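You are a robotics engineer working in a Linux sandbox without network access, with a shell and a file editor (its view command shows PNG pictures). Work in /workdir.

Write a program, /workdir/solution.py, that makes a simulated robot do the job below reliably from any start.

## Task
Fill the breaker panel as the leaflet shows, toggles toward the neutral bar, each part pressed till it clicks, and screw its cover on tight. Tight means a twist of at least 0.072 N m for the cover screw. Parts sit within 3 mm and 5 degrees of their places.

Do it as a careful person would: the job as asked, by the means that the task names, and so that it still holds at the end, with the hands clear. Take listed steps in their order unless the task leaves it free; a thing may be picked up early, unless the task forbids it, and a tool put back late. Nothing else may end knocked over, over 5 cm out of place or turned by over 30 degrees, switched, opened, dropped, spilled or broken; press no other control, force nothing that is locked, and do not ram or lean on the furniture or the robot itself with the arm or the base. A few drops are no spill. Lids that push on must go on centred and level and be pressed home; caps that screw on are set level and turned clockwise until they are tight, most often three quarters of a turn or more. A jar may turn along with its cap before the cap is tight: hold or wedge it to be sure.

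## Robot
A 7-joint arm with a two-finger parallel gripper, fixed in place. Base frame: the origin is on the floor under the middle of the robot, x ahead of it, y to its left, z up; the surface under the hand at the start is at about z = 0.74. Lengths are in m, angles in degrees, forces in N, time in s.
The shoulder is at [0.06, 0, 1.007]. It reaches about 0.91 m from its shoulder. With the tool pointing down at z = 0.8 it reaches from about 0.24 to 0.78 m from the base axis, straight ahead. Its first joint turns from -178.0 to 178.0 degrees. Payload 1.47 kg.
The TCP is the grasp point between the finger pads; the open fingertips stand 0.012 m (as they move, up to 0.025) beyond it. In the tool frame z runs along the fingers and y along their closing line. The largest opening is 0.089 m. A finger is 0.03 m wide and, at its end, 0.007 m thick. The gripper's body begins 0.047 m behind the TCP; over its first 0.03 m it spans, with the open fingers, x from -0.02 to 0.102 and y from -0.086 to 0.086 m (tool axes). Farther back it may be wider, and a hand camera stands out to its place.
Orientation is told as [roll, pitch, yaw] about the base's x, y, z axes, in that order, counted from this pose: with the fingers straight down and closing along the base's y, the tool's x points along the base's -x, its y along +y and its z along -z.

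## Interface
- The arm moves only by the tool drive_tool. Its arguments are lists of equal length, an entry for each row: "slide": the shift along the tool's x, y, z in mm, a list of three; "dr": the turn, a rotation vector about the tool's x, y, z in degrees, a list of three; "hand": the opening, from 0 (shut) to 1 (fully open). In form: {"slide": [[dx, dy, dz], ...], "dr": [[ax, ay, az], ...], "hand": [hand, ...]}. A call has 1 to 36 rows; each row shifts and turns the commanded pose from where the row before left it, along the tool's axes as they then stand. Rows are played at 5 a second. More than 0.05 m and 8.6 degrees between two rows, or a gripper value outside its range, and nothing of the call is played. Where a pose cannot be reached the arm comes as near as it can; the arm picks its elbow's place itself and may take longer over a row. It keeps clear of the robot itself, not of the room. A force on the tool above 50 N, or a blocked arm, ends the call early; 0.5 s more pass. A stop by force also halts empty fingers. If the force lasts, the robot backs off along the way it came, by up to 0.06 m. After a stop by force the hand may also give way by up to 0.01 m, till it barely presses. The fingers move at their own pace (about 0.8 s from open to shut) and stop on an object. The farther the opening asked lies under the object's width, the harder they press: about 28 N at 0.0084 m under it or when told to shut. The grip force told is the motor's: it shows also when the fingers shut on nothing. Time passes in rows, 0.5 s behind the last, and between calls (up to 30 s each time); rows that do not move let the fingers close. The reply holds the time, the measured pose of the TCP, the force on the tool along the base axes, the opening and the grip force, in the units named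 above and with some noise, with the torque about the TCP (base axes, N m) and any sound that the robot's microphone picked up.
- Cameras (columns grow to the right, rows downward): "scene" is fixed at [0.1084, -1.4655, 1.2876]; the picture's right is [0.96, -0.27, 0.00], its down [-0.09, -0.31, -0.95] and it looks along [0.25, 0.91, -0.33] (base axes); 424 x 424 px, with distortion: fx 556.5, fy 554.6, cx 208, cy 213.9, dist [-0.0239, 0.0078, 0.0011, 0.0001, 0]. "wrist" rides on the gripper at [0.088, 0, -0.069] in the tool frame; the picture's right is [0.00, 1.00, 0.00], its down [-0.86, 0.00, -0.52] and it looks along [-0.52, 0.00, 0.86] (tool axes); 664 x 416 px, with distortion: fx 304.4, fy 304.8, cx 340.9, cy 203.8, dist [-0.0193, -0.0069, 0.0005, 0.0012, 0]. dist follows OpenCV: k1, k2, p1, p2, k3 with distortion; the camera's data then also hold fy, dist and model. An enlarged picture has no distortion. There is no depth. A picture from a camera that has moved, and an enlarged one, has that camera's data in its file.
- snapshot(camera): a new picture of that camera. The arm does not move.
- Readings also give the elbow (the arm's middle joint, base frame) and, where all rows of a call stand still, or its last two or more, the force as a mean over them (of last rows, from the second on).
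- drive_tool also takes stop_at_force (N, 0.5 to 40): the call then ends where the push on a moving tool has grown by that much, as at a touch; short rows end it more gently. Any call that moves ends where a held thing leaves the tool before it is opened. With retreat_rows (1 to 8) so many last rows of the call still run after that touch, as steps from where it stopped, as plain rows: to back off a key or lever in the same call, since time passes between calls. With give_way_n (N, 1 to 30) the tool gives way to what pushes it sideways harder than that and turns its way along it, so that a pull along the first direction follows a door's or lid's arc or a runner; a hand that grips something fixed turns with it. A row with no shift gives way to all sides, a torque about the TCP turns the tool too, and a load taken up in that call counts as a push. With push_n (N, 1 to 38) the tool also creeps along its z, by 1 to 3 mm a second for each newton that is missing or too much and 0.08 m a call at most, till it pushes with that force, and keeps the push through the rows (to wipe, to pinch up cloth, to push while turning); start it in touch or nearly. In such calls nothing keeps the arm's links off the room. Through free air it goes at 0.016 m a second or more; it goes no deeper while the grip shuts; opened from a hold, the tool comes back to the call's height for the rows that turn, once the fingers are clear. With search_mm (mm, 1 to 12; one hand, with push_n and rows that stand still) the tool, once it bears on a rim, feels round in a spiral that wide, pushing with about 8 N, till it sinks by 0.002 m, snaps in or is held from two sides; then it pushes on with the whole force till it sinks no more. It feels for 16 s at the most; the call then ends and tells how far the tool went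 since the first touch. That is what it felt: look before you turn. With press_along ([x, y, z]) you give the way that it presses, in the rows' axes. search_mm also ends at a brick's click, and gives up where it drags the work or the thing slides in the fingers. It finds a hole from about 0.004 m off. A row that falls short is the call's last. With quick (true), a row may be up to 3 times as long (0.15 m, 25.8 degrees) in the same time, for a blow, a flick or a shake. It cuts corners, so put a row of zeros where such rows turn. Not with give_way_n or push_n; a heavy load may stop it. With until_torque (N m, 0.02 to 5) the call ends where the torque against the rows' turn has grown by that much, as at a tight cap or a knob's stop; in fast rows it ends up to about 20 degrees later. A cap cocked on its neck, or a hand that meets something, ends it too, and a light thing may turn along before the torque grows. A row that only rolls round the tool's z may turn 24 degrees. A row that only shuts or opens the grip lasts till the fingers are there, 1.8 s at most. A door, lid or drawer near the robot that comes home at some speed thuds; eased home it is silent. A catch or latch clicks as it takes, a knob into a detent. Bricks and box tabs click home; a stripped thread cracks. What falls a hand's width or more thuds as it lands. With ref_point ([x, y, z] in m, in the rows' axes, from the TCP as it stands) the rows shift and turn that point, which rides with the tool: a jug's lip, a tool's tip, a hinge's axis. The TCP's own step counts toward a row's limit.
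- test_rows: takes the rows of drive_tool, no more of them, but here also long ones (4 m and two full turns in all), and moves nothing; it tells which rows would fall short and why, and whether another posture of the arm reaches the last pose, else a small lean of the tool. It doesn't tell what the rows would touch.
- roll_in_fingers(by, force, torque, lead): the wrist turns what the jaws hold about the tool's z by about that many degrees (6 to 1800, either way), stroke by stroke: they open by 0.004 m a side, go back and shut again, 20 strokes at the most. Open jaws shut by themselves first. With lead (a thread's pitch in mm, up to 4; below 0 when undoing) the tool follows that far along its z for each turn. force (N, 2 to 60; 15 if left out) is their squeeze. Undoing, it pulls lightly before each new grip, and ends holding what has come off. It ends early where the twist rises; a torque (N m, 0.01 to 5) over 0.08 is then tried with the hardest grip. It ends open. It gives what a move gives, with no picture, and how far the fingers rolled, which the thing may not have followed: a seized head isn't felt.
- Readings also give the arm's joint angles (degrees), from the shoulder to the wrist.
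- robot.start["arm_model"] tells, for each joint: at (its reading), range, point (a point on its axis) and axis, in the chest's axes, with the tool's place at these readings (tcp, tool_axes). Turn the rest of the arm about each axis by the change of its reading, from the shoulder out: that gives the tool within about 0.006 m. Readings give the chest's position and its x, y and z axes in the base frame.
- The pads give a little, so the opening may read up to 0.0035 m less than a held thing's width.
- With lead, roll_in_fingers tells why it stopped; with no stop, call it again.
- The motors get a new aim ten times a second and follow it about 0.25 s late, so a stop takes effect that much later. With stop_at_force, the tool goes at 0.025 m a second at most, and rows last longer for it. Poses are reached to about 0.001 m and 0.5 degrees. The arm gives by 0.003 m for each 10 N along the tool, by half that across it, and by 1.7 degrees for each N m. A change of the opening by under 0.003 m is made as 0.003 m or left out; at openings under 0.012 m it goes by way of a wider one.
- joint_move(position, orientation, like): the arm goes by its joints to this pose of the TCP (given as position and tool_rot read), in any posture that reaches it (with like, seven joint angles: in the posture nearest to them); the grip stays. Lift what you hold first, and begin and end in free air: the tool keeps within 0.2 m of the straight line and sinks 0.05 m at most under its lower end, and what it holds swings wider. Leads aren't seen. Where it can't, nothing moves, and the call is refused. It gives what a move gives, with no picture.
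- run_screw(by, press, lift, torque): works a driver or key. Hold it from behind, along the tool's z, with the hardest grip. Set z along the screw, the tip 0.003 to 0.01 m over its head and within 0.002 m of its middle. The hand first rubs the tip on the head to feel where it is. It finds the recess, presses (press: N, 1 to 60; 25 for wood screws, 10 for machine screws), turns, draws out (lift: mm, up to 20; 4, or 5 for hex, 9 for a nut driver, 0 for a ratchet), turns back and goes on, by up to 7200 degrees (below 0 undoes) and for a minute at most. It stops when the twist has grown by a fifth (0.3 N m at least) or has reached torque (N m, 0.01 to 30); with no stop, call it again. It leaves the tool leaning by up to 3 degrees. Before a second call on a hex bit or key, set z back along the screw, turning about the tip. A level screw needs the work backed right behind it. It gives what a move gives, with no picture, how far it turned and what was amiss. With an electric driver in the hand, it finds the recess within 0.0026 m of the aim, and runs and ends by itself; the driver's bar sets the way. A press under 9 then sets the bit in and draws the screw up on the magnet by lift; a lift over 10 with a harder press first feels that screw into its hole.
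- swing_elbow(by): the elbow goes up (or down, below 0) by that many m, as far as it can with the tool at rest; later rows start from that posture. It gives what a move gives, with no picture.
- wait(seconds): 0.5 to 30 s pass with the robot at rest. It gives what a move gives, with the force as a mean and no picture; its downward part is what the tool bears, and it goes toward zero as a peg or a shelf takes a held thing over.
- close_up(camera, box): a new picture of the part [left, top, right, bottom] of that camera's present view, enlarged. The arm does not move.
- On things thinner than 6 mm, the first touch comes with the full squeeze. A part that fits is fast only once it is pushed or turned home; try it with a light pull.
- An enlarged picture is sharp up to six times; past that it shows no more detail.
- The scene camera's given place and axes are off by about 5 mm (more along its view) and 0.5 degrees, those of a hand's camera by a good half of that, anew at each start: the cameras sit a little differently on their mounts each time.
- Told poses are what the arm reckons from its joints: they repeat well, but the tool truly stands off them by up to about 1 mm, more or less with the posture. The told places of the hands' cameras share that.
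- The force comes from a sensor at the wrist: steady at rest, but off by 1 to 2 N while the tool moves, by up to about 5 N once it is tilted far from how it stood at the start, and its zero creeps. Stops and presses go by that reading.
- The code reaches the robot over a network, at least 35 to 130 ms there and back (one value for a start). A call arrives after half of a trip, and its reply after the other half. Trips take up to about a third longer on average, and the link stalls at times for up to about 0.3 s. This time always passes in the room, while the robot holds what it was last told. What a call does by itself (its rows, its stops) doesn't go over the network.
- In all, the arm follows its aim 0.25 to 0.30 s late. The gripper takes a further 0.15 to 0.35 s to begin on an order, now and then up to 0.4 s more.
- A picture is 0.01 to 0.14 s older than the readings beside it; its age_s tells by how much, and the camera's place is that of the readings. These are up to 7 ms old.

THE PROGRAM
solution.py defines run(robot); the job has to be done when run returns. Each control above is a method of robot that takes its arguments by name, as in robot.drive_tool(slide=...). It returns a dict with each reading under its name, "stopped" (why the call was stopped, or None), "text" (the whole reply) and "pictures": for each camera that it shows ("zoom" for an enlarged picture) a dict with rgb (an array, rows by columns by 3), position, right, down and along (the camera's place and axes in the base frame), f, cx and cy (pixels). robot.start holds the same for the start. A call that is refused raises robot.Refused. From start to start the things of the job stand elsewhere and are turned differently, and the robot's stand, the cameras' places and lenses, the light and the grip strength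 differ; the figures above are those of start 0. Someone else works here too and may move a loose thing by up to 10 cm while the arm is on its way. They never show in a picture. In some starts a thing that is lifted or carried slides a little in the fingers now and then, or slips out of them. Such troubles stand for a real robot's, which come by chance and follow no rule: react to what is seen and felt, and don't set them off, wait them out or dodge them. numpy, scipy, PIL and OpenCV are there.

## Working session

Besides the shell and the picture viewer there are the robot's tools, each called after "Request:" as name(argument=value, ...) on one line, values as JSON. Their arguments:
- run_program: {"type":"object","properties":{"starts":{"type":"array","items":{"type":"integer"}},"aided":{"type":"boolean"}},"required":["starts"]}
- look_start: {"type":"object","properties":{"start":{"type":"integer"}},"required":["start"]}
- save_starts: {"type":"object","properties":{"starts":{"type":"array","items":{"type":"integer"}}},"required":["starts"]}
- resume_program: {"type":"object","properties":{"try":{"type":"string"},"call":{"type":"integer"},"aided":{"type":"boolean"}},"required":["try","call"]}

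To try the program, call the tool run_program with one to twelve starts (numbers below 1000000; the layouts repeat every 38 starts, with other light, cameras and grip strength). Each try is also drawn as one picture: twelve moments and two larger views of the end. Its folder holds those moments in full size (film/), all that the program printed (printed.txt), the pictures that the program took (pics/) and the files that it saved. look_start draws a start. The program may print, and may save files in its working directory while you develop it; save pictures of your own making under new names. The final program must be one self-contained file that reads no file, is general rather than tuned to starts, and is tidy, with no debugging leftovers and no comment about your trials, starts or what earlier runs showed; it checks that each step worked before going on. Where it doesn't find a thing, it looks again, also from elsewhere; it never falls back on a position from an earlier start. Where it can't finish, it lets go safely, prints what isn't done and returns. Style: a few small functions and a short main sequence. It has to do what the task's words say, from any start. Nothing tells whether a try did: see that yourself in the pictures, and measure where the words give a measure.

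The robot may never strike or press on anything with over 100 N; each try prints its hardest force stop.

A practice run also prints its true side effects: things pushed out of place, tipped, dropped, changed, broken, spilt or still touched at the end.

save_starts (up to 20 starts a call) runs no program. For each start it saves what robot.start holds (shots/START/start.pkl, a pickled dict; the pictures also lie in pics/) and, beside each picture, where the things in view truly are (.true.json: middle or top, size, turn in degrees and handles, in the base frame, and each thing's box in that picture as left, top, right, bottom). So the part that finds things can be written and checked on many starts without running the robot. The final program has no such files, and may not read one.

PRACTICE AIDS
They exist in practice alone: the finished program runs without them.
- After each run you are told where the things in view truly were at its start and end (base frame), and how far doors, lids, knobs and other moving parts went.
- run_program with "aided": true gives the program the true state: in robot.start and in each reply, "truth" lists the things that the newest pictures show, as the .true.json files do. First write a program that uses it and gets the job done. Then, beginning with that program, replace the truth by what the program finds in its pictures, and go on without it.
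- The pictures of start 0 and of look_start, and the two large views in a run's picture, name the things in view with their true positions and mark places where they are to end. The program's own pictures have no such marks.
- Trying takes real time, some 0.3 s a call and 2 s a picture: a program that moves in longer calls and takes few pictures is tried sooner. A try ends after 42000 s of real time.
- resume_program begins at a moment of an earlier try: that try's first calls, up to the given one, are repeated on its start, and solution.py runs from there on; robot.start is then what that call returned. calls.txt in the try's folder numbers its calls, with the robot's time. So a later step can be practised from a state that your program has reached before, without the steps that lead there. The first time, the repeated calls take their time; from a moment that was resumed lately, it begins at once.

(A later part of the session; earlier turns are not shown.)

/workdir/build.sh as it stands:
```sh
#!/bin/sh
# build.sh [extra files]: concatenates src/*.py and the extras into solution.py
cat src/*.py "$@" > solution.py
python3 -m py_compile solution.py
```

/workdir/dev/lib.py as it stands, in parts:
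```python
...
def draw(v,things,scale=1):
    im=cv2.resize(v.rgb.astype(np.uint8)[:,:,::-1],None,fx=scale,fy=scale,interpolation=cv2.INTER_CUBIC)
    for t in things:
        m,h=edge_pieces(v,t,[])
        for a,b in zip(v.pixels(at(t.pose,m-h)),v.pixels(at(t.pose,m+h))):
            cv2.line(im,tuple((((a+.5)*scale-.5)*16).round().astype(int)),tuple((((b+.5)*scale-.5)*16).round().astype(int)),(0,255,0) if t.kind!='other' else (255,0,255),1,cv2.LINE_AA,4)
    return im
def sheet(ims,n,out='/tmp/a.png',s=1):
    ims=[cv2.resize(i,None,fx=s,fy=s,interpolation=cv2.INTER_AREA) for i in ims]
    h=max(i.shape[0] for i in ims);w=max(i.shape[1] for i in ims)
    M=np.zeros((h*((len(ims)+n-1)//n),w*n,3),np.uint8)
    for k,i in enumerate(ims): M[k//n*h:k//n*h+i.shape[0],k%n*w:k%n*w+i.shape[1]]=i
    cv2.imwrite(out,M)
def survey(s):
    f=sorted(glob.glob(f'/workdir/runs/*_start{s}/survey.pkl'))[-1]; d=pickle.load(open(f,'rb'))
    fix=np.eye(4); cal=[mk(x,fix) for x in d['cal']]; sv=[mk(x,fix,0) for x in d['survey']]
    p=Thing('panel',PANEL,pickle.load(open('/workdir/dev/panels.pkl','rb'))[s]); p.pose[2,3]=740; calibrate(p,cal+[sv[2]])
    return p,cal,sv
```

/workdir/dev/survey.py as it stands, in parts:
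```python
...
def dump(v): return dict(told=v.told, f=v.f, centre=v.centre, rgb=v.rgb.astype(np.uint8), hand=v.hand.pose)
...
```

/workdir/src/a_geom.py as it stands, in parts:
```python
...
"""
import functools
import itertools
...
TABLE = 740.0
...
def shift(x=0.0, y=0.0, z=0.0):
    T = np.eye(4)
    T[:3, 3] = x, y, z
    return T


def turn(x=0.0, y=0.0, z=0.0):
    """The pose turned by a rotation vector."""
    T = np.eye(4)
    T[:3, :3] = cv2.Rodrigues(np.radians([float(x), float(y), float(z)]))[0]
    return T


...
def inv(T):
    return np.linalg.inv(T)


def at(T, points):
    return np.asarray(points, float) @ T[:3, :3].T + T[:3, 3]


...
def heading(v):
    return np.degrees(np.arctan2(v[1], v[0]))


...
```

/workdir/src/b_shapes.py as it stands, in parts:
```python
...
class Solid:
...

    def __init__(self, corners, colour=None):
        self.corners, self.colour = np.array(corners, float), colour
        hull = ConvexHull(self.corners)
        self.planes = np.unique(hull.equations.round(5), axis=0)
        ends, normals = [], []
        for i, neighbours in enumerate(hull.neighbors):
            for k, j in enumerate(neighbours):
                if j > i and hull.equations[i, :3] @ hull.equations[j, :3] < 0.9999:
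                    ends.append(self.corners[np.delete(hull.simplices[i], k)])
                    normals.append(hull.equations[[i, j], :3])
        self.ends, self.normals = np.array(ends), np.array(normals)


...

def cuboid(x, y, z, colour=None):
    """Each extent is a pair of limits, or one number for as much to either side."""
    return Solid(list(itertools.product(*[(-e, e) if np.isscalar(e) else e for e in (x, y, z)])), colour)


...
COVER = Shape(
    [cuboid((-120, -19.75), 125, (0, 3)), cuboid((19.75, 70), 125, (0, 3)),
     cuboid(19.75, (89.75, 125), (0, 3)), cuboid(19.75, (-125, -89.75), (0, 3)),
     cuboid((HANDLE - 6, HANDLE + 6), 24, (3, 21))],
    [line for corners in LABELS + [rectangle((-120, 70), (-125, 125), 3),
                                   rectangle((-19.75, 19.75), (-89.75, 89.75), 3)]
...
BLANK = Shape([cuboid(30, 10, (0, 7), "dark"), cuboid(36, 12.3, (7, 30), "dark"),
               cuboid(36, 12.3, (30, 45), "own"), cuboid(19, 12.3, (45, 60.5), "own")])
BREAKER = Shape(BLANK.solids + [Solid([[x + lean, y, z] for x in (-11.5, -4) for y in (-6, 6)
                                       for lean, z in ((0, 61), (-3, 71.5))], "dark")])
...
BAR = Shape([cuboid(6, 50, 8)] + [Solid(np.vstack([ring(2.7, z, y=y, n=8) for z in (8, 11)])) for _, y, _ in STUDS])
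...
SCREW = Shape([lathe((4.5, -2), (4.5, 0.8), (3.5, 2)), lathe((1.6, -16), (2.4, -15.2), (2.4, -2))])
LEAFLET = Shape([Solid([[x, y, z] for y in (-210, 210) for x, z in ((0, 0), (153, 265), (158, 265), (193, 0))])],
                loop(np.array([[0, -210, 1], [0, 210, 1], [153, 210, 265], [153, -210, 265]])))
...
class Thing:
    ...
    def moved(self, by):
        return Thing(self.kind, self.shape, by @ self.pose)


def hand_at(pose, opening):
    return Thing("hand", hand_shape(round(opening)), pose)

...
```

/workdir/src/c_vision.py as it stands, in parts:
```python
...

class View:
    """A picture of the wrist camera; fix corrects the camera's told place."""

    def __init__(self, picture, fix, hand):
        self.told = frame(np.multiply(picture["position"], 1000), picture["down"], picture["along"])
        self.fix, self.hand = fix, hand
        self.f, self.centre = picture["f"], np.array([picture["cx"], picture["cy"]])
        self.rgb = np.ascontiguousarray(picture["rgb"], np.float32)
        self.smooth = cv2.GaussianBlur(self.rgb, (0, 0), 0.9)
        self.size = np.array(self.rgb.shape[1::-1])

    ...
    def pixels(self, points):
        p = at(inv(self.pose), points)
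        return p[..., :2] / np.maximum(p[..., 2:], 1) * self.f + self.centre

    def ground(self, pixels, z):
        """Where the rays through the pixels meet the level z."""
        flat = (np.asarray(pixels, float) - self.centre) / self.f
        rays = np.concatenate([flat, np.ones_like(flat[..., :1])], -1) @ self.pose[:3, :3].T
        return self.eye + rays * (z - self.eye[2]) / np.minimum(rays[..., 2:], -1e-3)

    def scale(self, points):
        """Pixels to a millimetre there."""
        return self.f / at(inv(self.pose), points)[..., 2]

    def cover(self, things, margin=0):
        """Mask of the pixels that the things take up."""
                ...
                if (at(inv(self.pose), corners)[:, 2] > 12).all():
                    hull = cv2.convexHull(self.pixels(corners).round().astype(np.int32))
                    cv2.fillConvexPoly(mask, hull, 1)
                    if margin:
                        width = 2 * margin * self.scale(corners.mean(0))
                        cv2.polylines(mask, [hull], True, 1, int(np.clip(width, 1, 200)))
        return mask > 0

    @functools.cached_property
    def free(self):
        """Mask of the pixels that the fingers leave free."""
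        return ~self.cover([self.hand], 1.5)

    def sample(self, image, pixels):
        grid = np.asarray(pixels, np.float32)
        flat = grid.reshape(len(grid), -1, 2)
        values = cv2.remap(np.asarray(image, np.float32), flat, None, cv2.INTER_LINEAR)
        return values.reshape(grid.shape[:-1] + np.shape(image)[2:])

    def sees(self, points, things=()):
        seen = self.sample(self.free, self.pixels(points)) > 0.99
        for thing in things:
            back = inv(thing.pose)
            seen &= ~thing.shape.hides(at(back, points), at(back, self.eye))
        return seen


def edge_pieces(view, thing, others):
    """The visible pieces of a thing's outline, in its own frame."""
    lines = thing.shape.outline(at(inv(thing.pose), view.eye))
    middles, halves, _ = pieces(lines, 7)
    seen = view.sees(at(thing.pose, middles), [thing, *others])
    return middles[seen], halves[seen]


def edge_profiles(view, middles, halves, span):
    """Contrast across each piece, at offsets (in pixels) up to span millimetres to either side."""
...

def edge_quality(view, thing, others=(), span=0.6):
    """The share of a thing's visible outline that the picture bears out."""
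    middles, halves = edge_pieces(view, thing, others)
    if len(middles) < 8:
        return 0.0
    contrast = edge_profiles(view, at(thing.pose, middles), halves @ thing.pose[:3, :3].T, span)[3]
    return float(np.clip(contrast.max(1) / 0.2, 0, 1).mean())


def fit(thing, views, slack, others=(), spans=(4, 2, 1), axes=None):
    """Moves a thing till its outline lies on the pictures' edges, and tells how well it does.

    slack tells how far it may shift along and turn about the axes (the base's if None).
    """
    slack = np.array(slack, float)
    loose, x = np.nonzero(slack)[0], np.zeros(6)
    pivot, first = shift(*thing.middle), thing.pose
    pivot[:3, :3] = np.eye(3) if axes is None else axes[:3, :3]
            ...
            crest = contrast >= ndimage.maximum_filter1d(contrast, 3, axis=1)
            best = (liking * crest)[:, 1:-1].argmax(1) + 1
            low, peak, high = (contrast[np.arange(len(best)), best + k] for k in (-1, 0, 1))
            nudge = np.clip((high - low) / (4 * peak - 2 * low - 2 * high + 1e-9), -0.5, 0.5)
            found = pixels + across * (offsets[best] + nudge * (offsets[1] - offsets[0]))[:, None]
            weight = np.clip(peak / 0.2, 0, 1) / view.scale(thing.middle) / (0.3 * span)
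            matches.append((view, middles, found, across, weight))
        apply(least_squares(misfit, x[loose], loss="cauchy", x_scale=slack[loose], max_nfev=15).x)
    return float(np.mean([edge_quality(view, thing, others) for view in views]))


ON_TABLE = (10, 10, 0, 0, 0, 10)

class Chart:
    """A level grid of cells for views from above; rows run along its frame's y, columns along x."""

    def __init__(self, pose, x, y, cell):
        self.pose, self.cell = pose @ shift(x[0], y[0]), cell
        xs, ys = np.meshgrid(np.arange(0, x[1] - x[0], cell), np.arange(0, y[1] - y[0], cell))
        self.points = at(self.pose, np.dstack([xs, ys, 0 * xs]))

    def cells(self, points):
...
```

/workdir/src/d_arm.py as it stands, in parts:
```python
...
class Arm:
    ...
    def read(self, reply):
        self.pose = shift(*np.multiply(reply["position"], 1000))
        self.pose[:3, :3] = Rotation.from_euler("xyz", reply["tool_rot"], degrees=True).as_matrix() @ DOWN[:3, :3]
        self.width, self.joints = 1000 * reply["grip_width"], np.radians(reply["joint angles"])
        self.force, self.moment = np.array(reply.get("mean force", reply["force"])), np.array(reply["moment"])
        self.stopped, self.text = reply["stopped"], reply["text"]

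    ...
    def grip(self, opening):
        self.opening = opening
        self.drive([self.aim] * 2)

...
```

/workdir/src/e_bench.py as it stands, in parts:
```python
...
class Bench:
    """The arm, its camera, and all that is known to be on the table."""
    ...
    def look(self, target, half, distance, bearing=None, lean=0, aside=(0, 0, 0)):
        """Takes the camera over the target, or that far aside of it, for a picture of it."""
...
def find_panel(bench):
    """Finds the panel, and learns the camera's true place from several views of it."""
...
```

View /tmp/a.png

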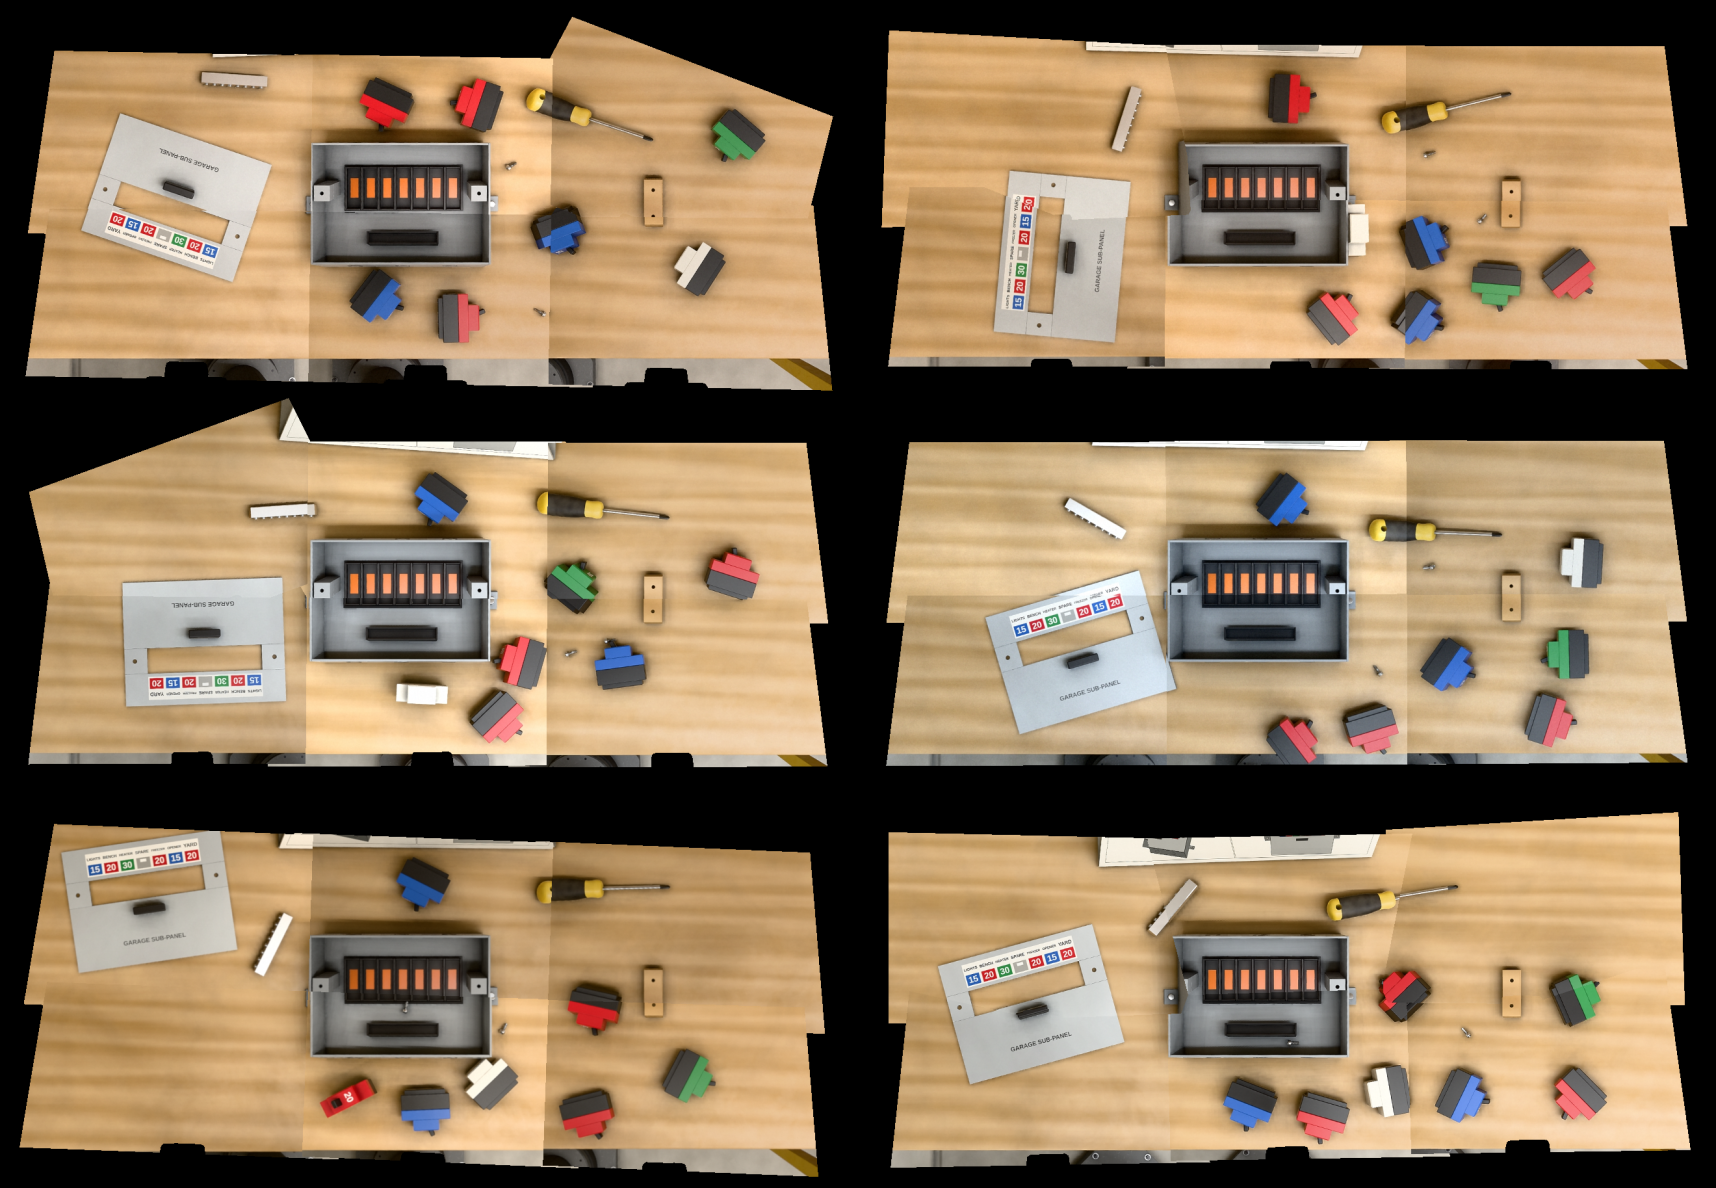

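```bash
cd /workdir; cat > /tmp/t.py <<'EOF'
exec(open('/workdir/dev/lib.py').read())
S={}
for s in (0,1,2,3,4,5,6,7,8,10,12,14):
    p,cal,sv=survey(s); S[s]=(p.pose,cal[0].fix)
    for v in sv[2:5]:
        L=np.log(v.smooth+12); a=L[...,0]-L[...,1]; b=L[...,1]-L[...,2]
        w=(a>.05)&(a<.45)&(b>.2)&(b<.8)
        print(s,np.median(v.smooth[w],0).round(),np.percentile(a[w],[1,50,99]).round(2),np.percentile(b[w],[1,50,99]).round(2),end=' | ')
    print()
pickle.dump(S,open('dev/calib.pkl','wb'))
ims=[]
for s,k in ((0,1),(2,3),(3,3),(5,4),(8,3),(12,1)):
    p,cal,sv=survey(s); v=sv[k]
    L=np.log(v.smooth+12); a=L[...,0]-L[...,1]; b=L[...,1]-L[...,2]
    w=(a>.05)&(a<.45)&(b>.2)&(b<.8); a0,b0=np.median(a[w]),np.median(b[w])
    ims+= [v.rgb[...,::-1].astype(np.uint8), cv2.applyColorMap(np.clip(128+(a-a0)*300,0,255).astype(np.uint8),cv2.COLORMAP_JET), cv2.applyColorMap(np.clip(128+(b-b0)*300,0,255).astype(np.uint8),cv2.COLORMAP_JET)]
sheet(ims,3,s=.55)
EOF
python3 /tmp/t.py | cut -c1-130
```

```text
0 [221. 174. 119.] [0.14 0.22 0.37] [0.22 0.34 0.71] | 0 [205. 163. 116.] [0.15 0.21 0.31] [0.21 0.3  0.57] | 0 [211. 167. 117.] [
1 [177. 150. 111.] [0.12 0.15 0.37] [0.2  0.27 0.75] | 1 [217. 186. 142.] [0.09 0.14 0.25] [0.2  0.25 0.61] | 1 [227. 194. 147.] [
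2 [206. 161. 109.] [0.17 0.23 0.41] [0.22 0.35 0.72] | 2 [230. 183. 128.] [0.16 0.21 0.34] [0.22 0.32 0.66] | 2 [221. 174. 122.] [
3 [223. 183. 130.] [0.13 0.18 0.38] [0.21 0.31 0.75] | 3 [243. 203. 150.] [0.09 0.16 0.28] [0.2  0.28 0.64] | 3 [222. 184. 134.] [
4 [215. 183. 135.] [0.08 0.14 0.37] [0.2  0.27 0.74] | 4 [224. 193. 146.] [0.09 0.14 0.21] [0.2  0.25 0.45] | 4 [230. 196. 146.] [
5 [212. 182. 136.] [0.1  0.14 0.37] [0.2  0.27 0.74] | 5 [203. 176. 135.] [0.1  0.13 0.25] [0.2  0.24 0.58] | 5 [208. 179. 137.] [
6 [228. 179. 123.] [0.16 0.23 0.35] [0.21 0.34 0.75] | 6 [240. 190. 134.] [0.15 0.22 0.35] [0.21 0.31 0.6 ] | 6 [247. 194. 136.] [
7 [188. 156. 110.] [0.11 0.17 0.4 ] [0.21 0.31 0.76] | 7 [186. 156. 113.] [0.1  0.16 0.26] [0.21 0.29 0.61] | 7 [197. 165. 118.] [
8 [173. 137.  91.] [0.14 0.21 0.34] [0.22 0.36 0.72] | 8 [216. 173. 119.] [0.12 0.2  0.29] [0.21 0.34 0.66] | 8 [206. 164. 110.] [
10 [203. 170. 127.] [0.12 0.16 0.4 ] [0.2  0.26 0.75] | 10 [203. 171. 131.] [0.11 0.16 0.3 ] [0.2  0.24 0.54] | 10 [216. 182. 138.
12 [206. 168. 119.] [0.13 0.19 0.4 ] [0.21 0.31 0.77] | 12 [219. 181. 132.] [0.12 0.17 0.28] [0.2  0.29 0.56] | 12 [233. 192. 140.
14 [149. 115.  67.] [0.07 0.23 0.32] [0.21 0.42 0.79] | 14 [230. 184. 130.] [0.09 0.19 0.33] [0.2  0.29 0.69] | 14 [253. 206. 152.
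```

View /tmp/a.png

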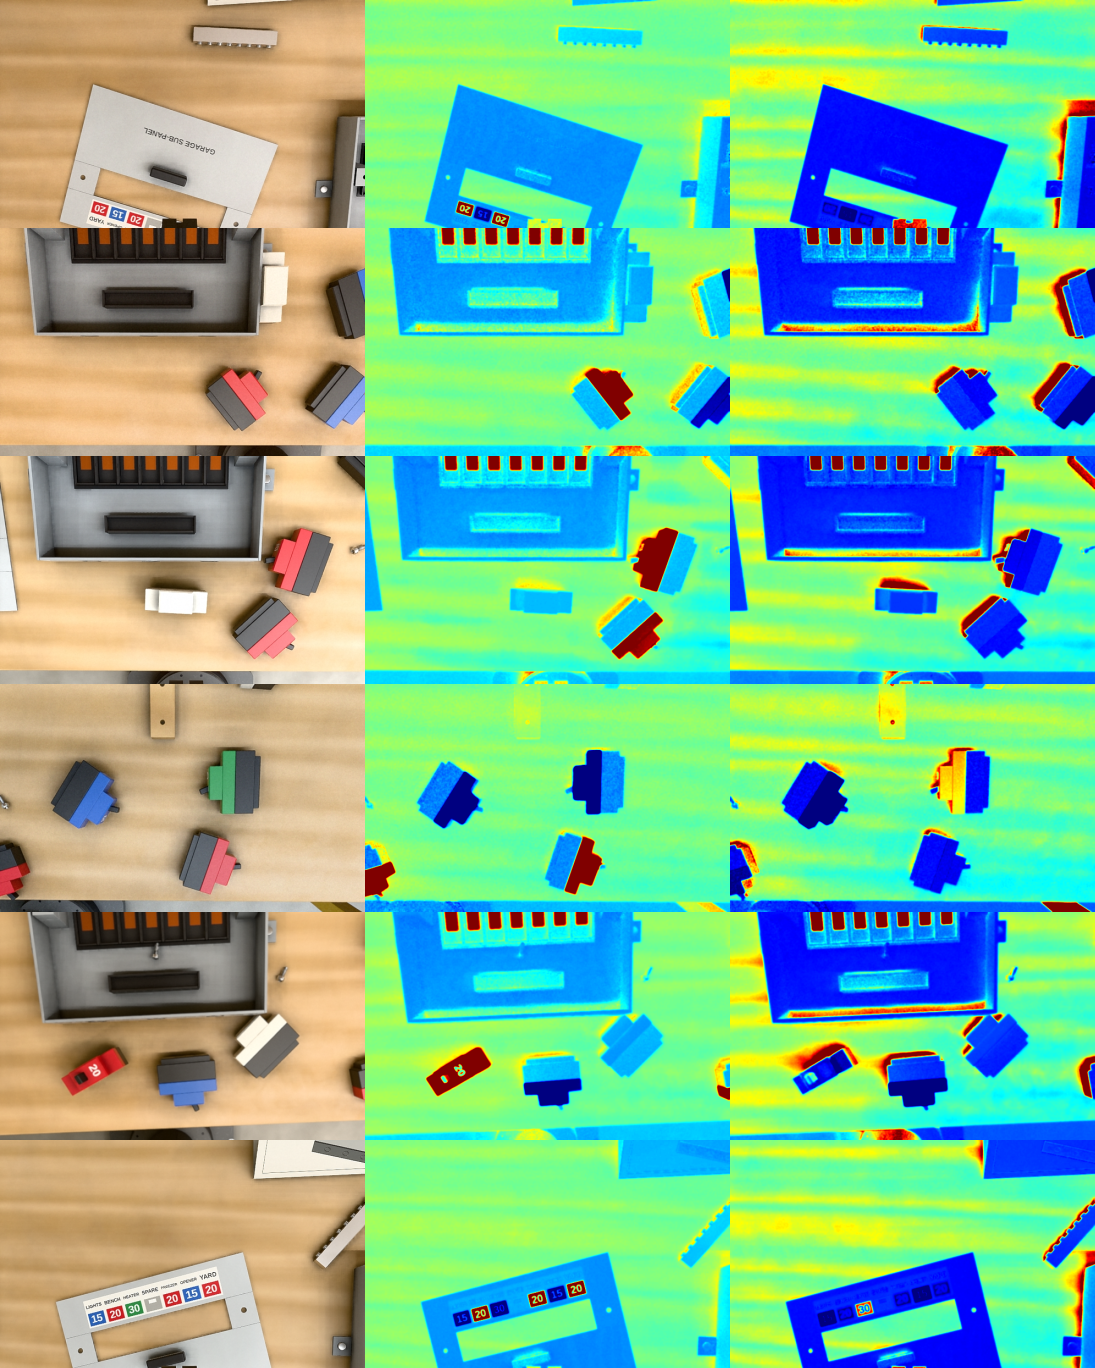

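```bash
cd /workdir; python3 - <<'EOF'
p='/workdir/src/c_vision.py'; s=open(p).read()
s=s.replace('''    def sample(self, image, pixels):''','''    @functools.cached_property
    def tones(self):
        """For each colour a picture of how surely a pixel has it, judged against the table's wood."""
        red, green, blue = np.log(self.smooth + 12).transpose(2, 0, 1)
        wood = (np.abs(red - green - 0.2) < 0.12) & (np.abs(green - blue - 0.35) < 0.16)
        wood_red, wood_yellow = (np.median(c[wood]) if wood.mean() > 0.1 else usual
                                 for c, usual in ((red - green, 0.18), (green - blue, 0.3)))
        redder, yellower = red - green - wood_red, green - blue - wood_yellow
        light = green - np.percentile(green[self.free], 85)
        tones = {"red": ramp(redder, 0.15, 0.3) * ramp(yellower - 0.4 * redder, -0.05, -0.15),
                 "blue": ramp(yellower, -0.45, -0.6),
                 "green": ramp(redder, -0.35, -0.5) * ramp(yellower, -0.3, -0.15)}
        plain = np.clip(1 - sum(tones.values()), 0, 1)
        grey = ramp(yellower, -0.1, -0.17) * plain
        tones["dark"] = np.maximum(grey * ramp(light, -0.4, -0.6), plain * ramp(light, -1.1, -1.4))
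        tones["white"] = grey * ramp(light, -0.7, -0.45)
        tones["wood"] = np.clip(1 - sum(tones.values()), 0, 1)
        return {name: tone * self.free for name, tone in tones.items()}

    def sample(self, image, pixels):''')
s=s.replace('''class View:''','''def ramp(values, none, full):
    return np.clip((values - none) / (full - none), 0, 1)


class View:''')
s=s.replace('''class Chart:''','''def likeness_at(view, thing, maps, zoom, reach):
    """Slides a drawing of the thing over the maps; gives the best likeness and the shift in pixels."""
    eye = at(inv(thing.pose), view.eye)
    pad = int(np.clip(1.5 * thing.shape.radius * view.scale(thing.middle) * zoom, 8, 80)) + 4
    corner = (view.pixels(thing.middle) * zoom).round().astype(int) - pad
    drawing = np.zeros((2 * pad + 1, 2 * pad + 1, 2), np.float32)
    for solid in sorted(thing.shape.solids, key=lambda s: -np.linalg.norm(s.corners.mean(0) - eye)):
        outline = (view.pixels(at(thing.pose, solid.corners)) * zoom - corner) * 16
        cv2.fillConvexPoly(drawing, cv2.convexHull(outline.astype(np.int32)), (not solid.dark, solid.dark), shift=4)
    halo = cv2.dilate(drawing.max(2), np.ones((7, 7)))[..., None]
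    side = 2 * (pad + reach) + 1
    window = cv2.warpAffine(maps, np.c_[np.eye(2), reach - corner], (side, side))
    scores = cv2.matchTemplate(window, drawing - 0.6 * (halo - drawing), cv2.TM_CCORR)
    _, best, _, where = cv2.minMaxLoc(scores / (drawing.sum() + 1))
    return best, (np.array(where) - reach) / zoom


def match(view, kind, near, others, reach, rests=None):
    """The thing of a kind that fits best within reach of a point, in any of its resting poses, and its likeness."""
    shape, colour = KINDS[kind].shape, KINDS[kind].colour
    zoom = min(1.0, 28 / shape.radius / view.scale(near))
    maps = np.dstack([view.tones[colour], view.tones["dark"]]) * ~view.cover(others)[..., None]
    maps = cv2.warpAffine(cv2.GaussianBlur(maps, (0, 0), 0.4 / zoom), np.eye(2, 3) * zoom,
                          (view.size * zoom).astype(int))
    poses = [shift(*near[:2], near[2] - at(rest, shape.corners)[:, 2].min()) @ turn(z=angle)
             @ shift(*-at(rest, shape.middle)[:2]) @ rest
             for rest in rests or KINDS[kind].rests for angle in range(0, 360, 12)]
    for keep, step in ((6, 4), (3, 2), (1, 0)):
        found = []
        for pose in poses:
            thing = Thing(kind, shape, pose)
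            likeness, offset = likeness_at(view, thing, maps, zoom, int(reach * view.scale(near) * zoom) + 2)
            middle = view.ground(view.pixels(thing.middle) + offset, thing.middle[2])
            found.append((likeness, thing.moved(shift(*middle - thing.middle))))
        found, reach = sorted(found, key=lambda pair: -pair[0])[:keep], reach / 3
        poses = [thing.turned(side * step).pose for _, thing in found for side in (-1, 0, 1)]
    return found[0][::-1]


def blobs(view, mask, least, height):
    """Patches of the mask of at least so many square millimetres: their areas and places on the table."""
    count, _, stats, middles = cv2.connectedComponentsWithStats(mask.astype(np.uint8))
    for area, middle in zip(stats[1:count, cv2.CC_STAT_AREA], middles[1:count]):
        place = view.ground(middle, TABLE + height)
        if area >= least * view.scale(place) ** 2:
            yield area / view.scale(place) ** 2, np.r_[place[:2], TABLE]


def spot(views, kind, others, region):
    """The best thing of a kind that the views show among the others, or None."""
    shape, colour = KINDS[kind].shape, KINDS[kind].colour
    seeds = [(area, place, view) for view in views
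             for area, place in blobs(view, (view.tones[colour] > 0.5) & ~view.cover(others, 4), shape.radius ** 2 / 8, 12)
             if region(place)]
    best = None, 0.0
    for _, place, view in sorted(seeds, key=lambda seed: -seed[0])[:6]:
        best = max(best, match(view, kind, place, others, 0.7 * shape.radius), key=lambda pair: pair[1])
        if best[1] > 0.8:
            break
    thing, likeness = best
    if likeness < 0.3: return None
    q = fit(thing, views, ON_TABLE, others, spans=(5, 3, 1.5))
    thing.note=(round(likeness,2),round(q,2))
    return thing


class Chart:''')
s=s.replace('''    return float(np.mean([edge_quality(view, thing, others) for view in views]))''','''    return edge_quality(views, thing, others)''')
a=s.index('def edge_quality('); b=s.index('def fit(')
s=s[:a]+'''def edge_quality(views, thing, others=(), span=0.6):
    """The share of a thing's visible outline that the pictures bear out."""
    shares = []
    for view in views:
        middles, halves = edge_pieces(view, thing, others)
        if len(middles) >= 6:
            contrast = edge_profiles(view, at(thing.pose, middles), halves @ thing.pose[:3, :3].T, span)[3]
            shares += list(ramp(contrast.max(1), 0, 0.2))
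    return np.mean(shares) if shares else 0.0


'''+s[b:]
s=s.replace("            if len(middles) < 8:\n                continue","            if len(middles) < 6:\n                continue")
s=s.replace('''    def sees(self, points, things=()):
''','''    def sees(self, points, things=()):
        if not len(points):
            return np.zeros(0, bool)
''')
open(p,'w').write(s)
p='/workdir/src/b_shapes.py'; s=open(p).read()
s=s.replace('''    def __init__(self, corners, colour=None):
        self.corners, self.colour = np.array(corners, float), colour''','''    def __init__(self, corners, dark=False):
        self.corners, self.dark = np.array(corners, float), dark''')
s=s.replace('def cuboid(x, y, z, colour=None)','def cuboid(x, y, z, dark=False)').replace("(x, y, z)])), colour)","(x, y, z)])), dark)")
s=s.replace('"dark"','dark=True').replace(', "own"','').replace("24, (3, 21))]","24, (3, 21), dark=True)]")
s=s.replace('''        return Thing(self.kind, self.shape, by @ self.pose)
''','''        return Thing(self.kind, self.shape, by @ self.pose)

    def turned(self, angle):
        return self.moved(shift(*self.middle) @ turn(z=angle) @ shift(*-self.middle))
''')
s=s.replace('''WRIST = ''','''
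Kind = collections.namedtuple("Kind", "shape colour rests")
UPRIGHT, ON_SIDE = [np.eye(4)], [turn(x=90), turn(x=-90)]
KINDS = {"leaflet": Kind(LEAFLET, "white", UPRIGHT), "cover": Kind(COVER, "white", UPRIGHT),
         **{colour: Kind(BREAKER, colour, UPRIGHT + ON_SIDE) for colour in ("red", "blue", "green")},
         "white": Kind(BLANK, "white", UPRIGHT + ON_SIDE[:1]),
         "bar": Kind(BAR, "white", UPRIGHT + [turn(y=90)]),
         "screw": Kind(SCREW, "white", [turn(y=80)])}
WRIST = ''')
open(p,'w').write(s)
p='/workdir/src/a_geom.py'; s=open(p).read()
s=s.replace("import functools","import collections\nimport functools")
open(p,'w').write(s)
EOF
cat > dev/t_spot.py <<'EOF'
exec(open('/workdir/dev/lib.py').read())
ims=[]
for s in map(int,sys.argv[1:]):
    p,cal,sv=survey(s); th=[p]; t=time.time()
    def region(x):
        q=at(inv(p.pose),x); return -270<q[0]<230
    lf=Thing('leaflet',LEAFLET,p.pose@shift(215,20))
    for k in ['cover','red','red','red','blue','blue','green','white','bar']:
        x=spot(sv,k,th,region)
        if x is None: print(s,k,'MISSING'); continue
        th.append(x)
    print(s,round(time.time()-t,1),[(x.kind,x.note,int(x.pose[2,2])) for x in th[1:]])
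    for v in sv: ims.append(draw(v,th))
sheet(ims,6,s=.45)
EOF
python3 dev/t_spot.py 0 2 3 5 8 12 | sed 's/np.float64//g'
```

```text
0 3.1 [('cover', (0.71, np.float32(1.0)), 1), ('red', (0.85, np.float32(0.98)), 0), ('red', (0.86, np.float32(0.94)), 0), ('red', (0.87, np.float32(0.97)), 0), ('blue', (0.85, np.float32(0.95)), 0), ('blue', (0.86, np.float32(0.93)), 0), ('green', (0.84, np.float32(0.95)), 0), ('white', (0.91, np.float32(0.91)), 0), ('bar', (0.85, np.float32(0.28)), 1)]
2 4.3 [('cover', (0.8, np.float32(1.0)), 1), ('red', (0.88, np.float32(0.95)), 0), ('red', (0.87, np.float32(0.94)), 0), ('red', (0.75, np.float32(0.98)), 0), ('blue', (0.82, np.float32(0.96)), 0), ('blue', (0.83, np.float32(0.96)), 0), ('green', (0.87, np.float32(0.97)), 0), ('white', (0.62, np.float32(0.96)), 1), ('bar', (0.88, np.float32(0.45)), 1)]
3 4.1 [('cover', (0.86, np.float32(1.0)), 1), ('red', (0.8, np.float32(0.98)), 0), ('red', (0.86, np.float32(0.94)), 0), ('red', (0.77, np.float32(0.97)), 0), ('blue', (0.85, np.float32(0.94)), 0), ('blue', (0.84, np.float32(0.97)), 0), ('green', (0.82, np.float32(0.98)), 0), ('white', (0.82, np.float32(0.98)), 1), ('bar', (0.86, np.float32(0.75)), 0)]
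5 6.2 [('cover', (0.84, np.float32(1.0)), 1), ('red', (0.83, np.float32(0.98)), 0), ('red', (0.77, np.float32(0.98)), 0), ('red', (0.73, np.float32(0.97)), 0), ('blue', (0.85, np.float32(0.94)), 0), ('blue', (0.86, np.float32(0.94)), 0), ('green', (0.87, np.float32(0.96)), 0), ('white', (0.81, np.float32(0.93)), 0), ('bar', (0.85, np.float32(0.96)), 0)]
8 5.0 [('cover', (0.87, np.float32(1.0)), 1), ('red', (0.82, np.float32(0.91)), 0), ('red', (0.8, np.float32(0.93)), 0), ('red', (0.69, np.float32(0.94)), 1), ('blue', (0.87, np.float32(0.91)), 0), ('blue', (0.88, np.float32(0.94)), 0), ('green', (0.87, np.float32(0.95)), 0), ('white', (0.68, np.float32(0.9)), 0), ('bar', (0.84, np.float32(0.3)), 1)]
12 7.8 [('cover', (0.56, np.float32(1.0)), 1), ('red', (0.84, np.float32(0.98)), 0), ('red', (0.81, np.float32(0.99)), 0), ('red', (0.71, np.float32(0.99)), 0), ('blue', (0.83, np.float32(0.96)), 0), ('blue', (0.85, np.float32(0.97)), 0), ('green', (0.84, np.float32(0.98)), 0), ('white', (0.75, np.float32(0.51)), 1), ('bar', (0.78, np.float32(0.24)), 1)]
```

View /tmp/a.png

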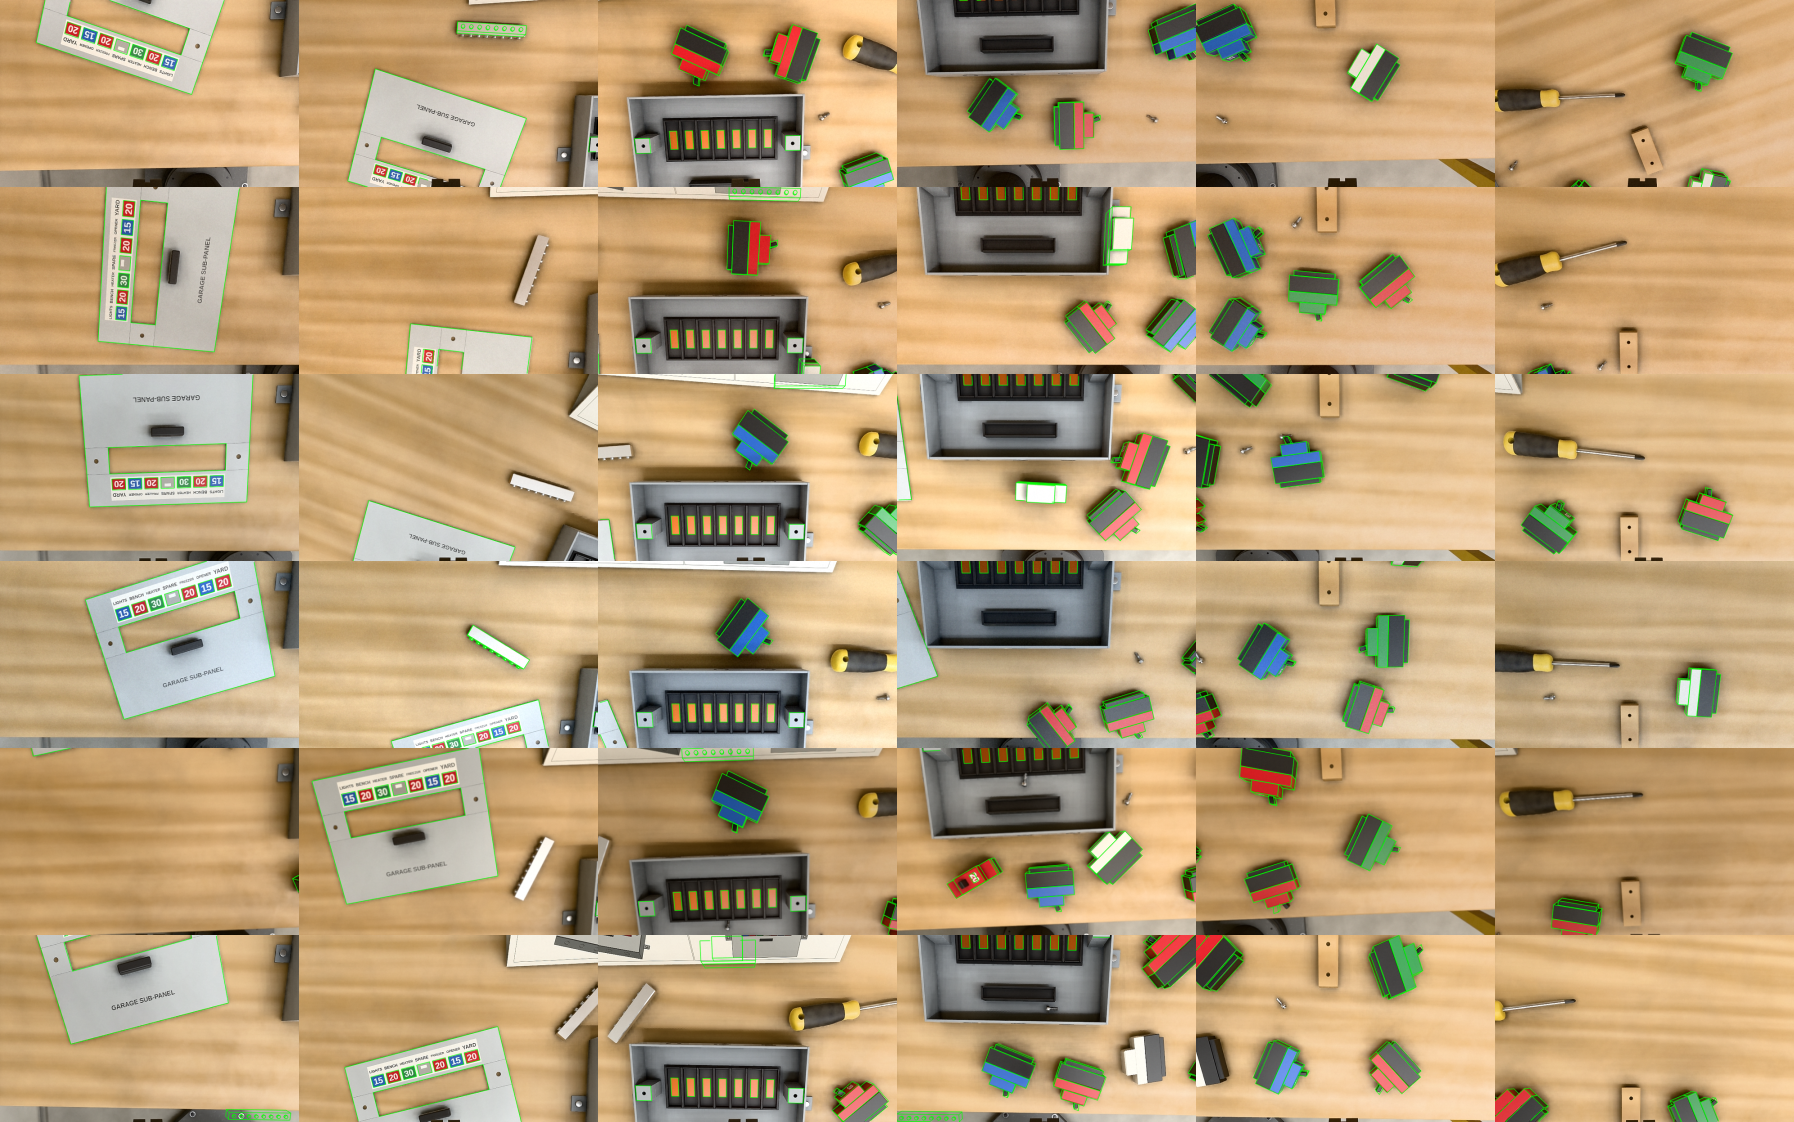

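```bash
cd /workdir; cat > /tmp/t.py <<'EOF'
exec(open('/workdir/dev/lib.py').read())
ims=[]
for s,w in ((4,(528,-189,747)),(8,(493,-34,748)),(12,(472,360,747)),(14,(497,-183,749))):
    p,cal,sv=survey(s); print(s,at(inv(p.pose),w).round(1))
    for v in cal:
        c=v.pixels(np.array(w,float)); k=v.scale(np.array(w,float)); z=5/k
        ims.append(cv2.warpAffine(v.rgb,np.array([[z,0,150-c[0]*z],[0,z,130-c[1]*z]]),(300,260),flags=cv2.INTER_CUBIC).clip(0,255).astype(np.uint8)[...,::-1])
sheet(ims,5)
EOF
python3 /tmp/t.py
```

```text
4 [  43.1 -108.7    7.3]
8 [-42.2  -4.9   8.1]
12 [-96.9 -49.    7.7]
14 [ 12.3 -52.5   9.5]
```

View /tmp/a.png

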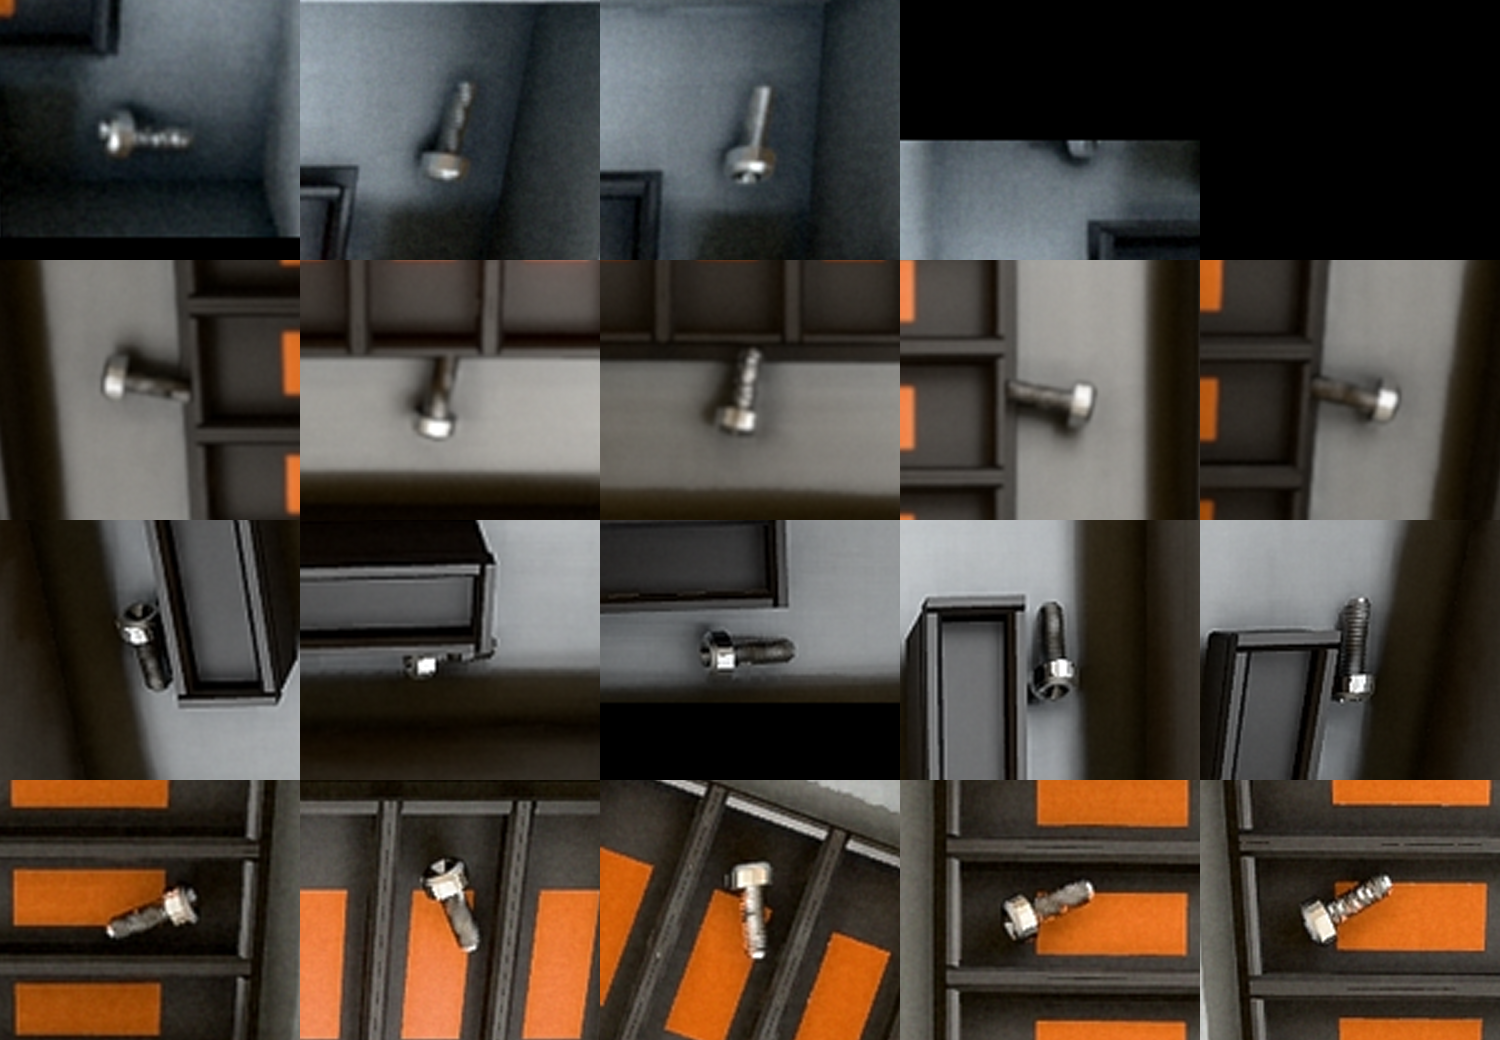

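```bash
cd /workdir; cat > dev/survey.py <<'EOF'
import pickle, time
def dump(v): return dict(told=v.told, f=v.f, centre=v.centre, rgb=v.rgb.astype(np.uint8), hand=v.hand.pose)
def run(robot):
    b=Bench(robot)
    views=find_panel(b)
    P=b.panel.pose
    lf=b.look(at(P,[200,20,30]),190,400,heading(P[:3,0]),-20)
    b.arm.grip(0)
    sv=[]
    for x,y in ((-130,350),(90,350),(90,-30),(-130,-30),(-130,-410),(90,-410)):
        sv.append(b.look(at(P,[x,y,10]),150,420,heading(P[:3,0])))
    pickle.dump(dict(panel=P,fix=b.fix,cal=[dump(v) for v in views],survey=[dump(v) for v in sv],leaflet=dump(lf),mount=b.mount),open('survey.pkl','wb'))
EOF
./build.sh dev/survey.py
```

```text
(no output)
```

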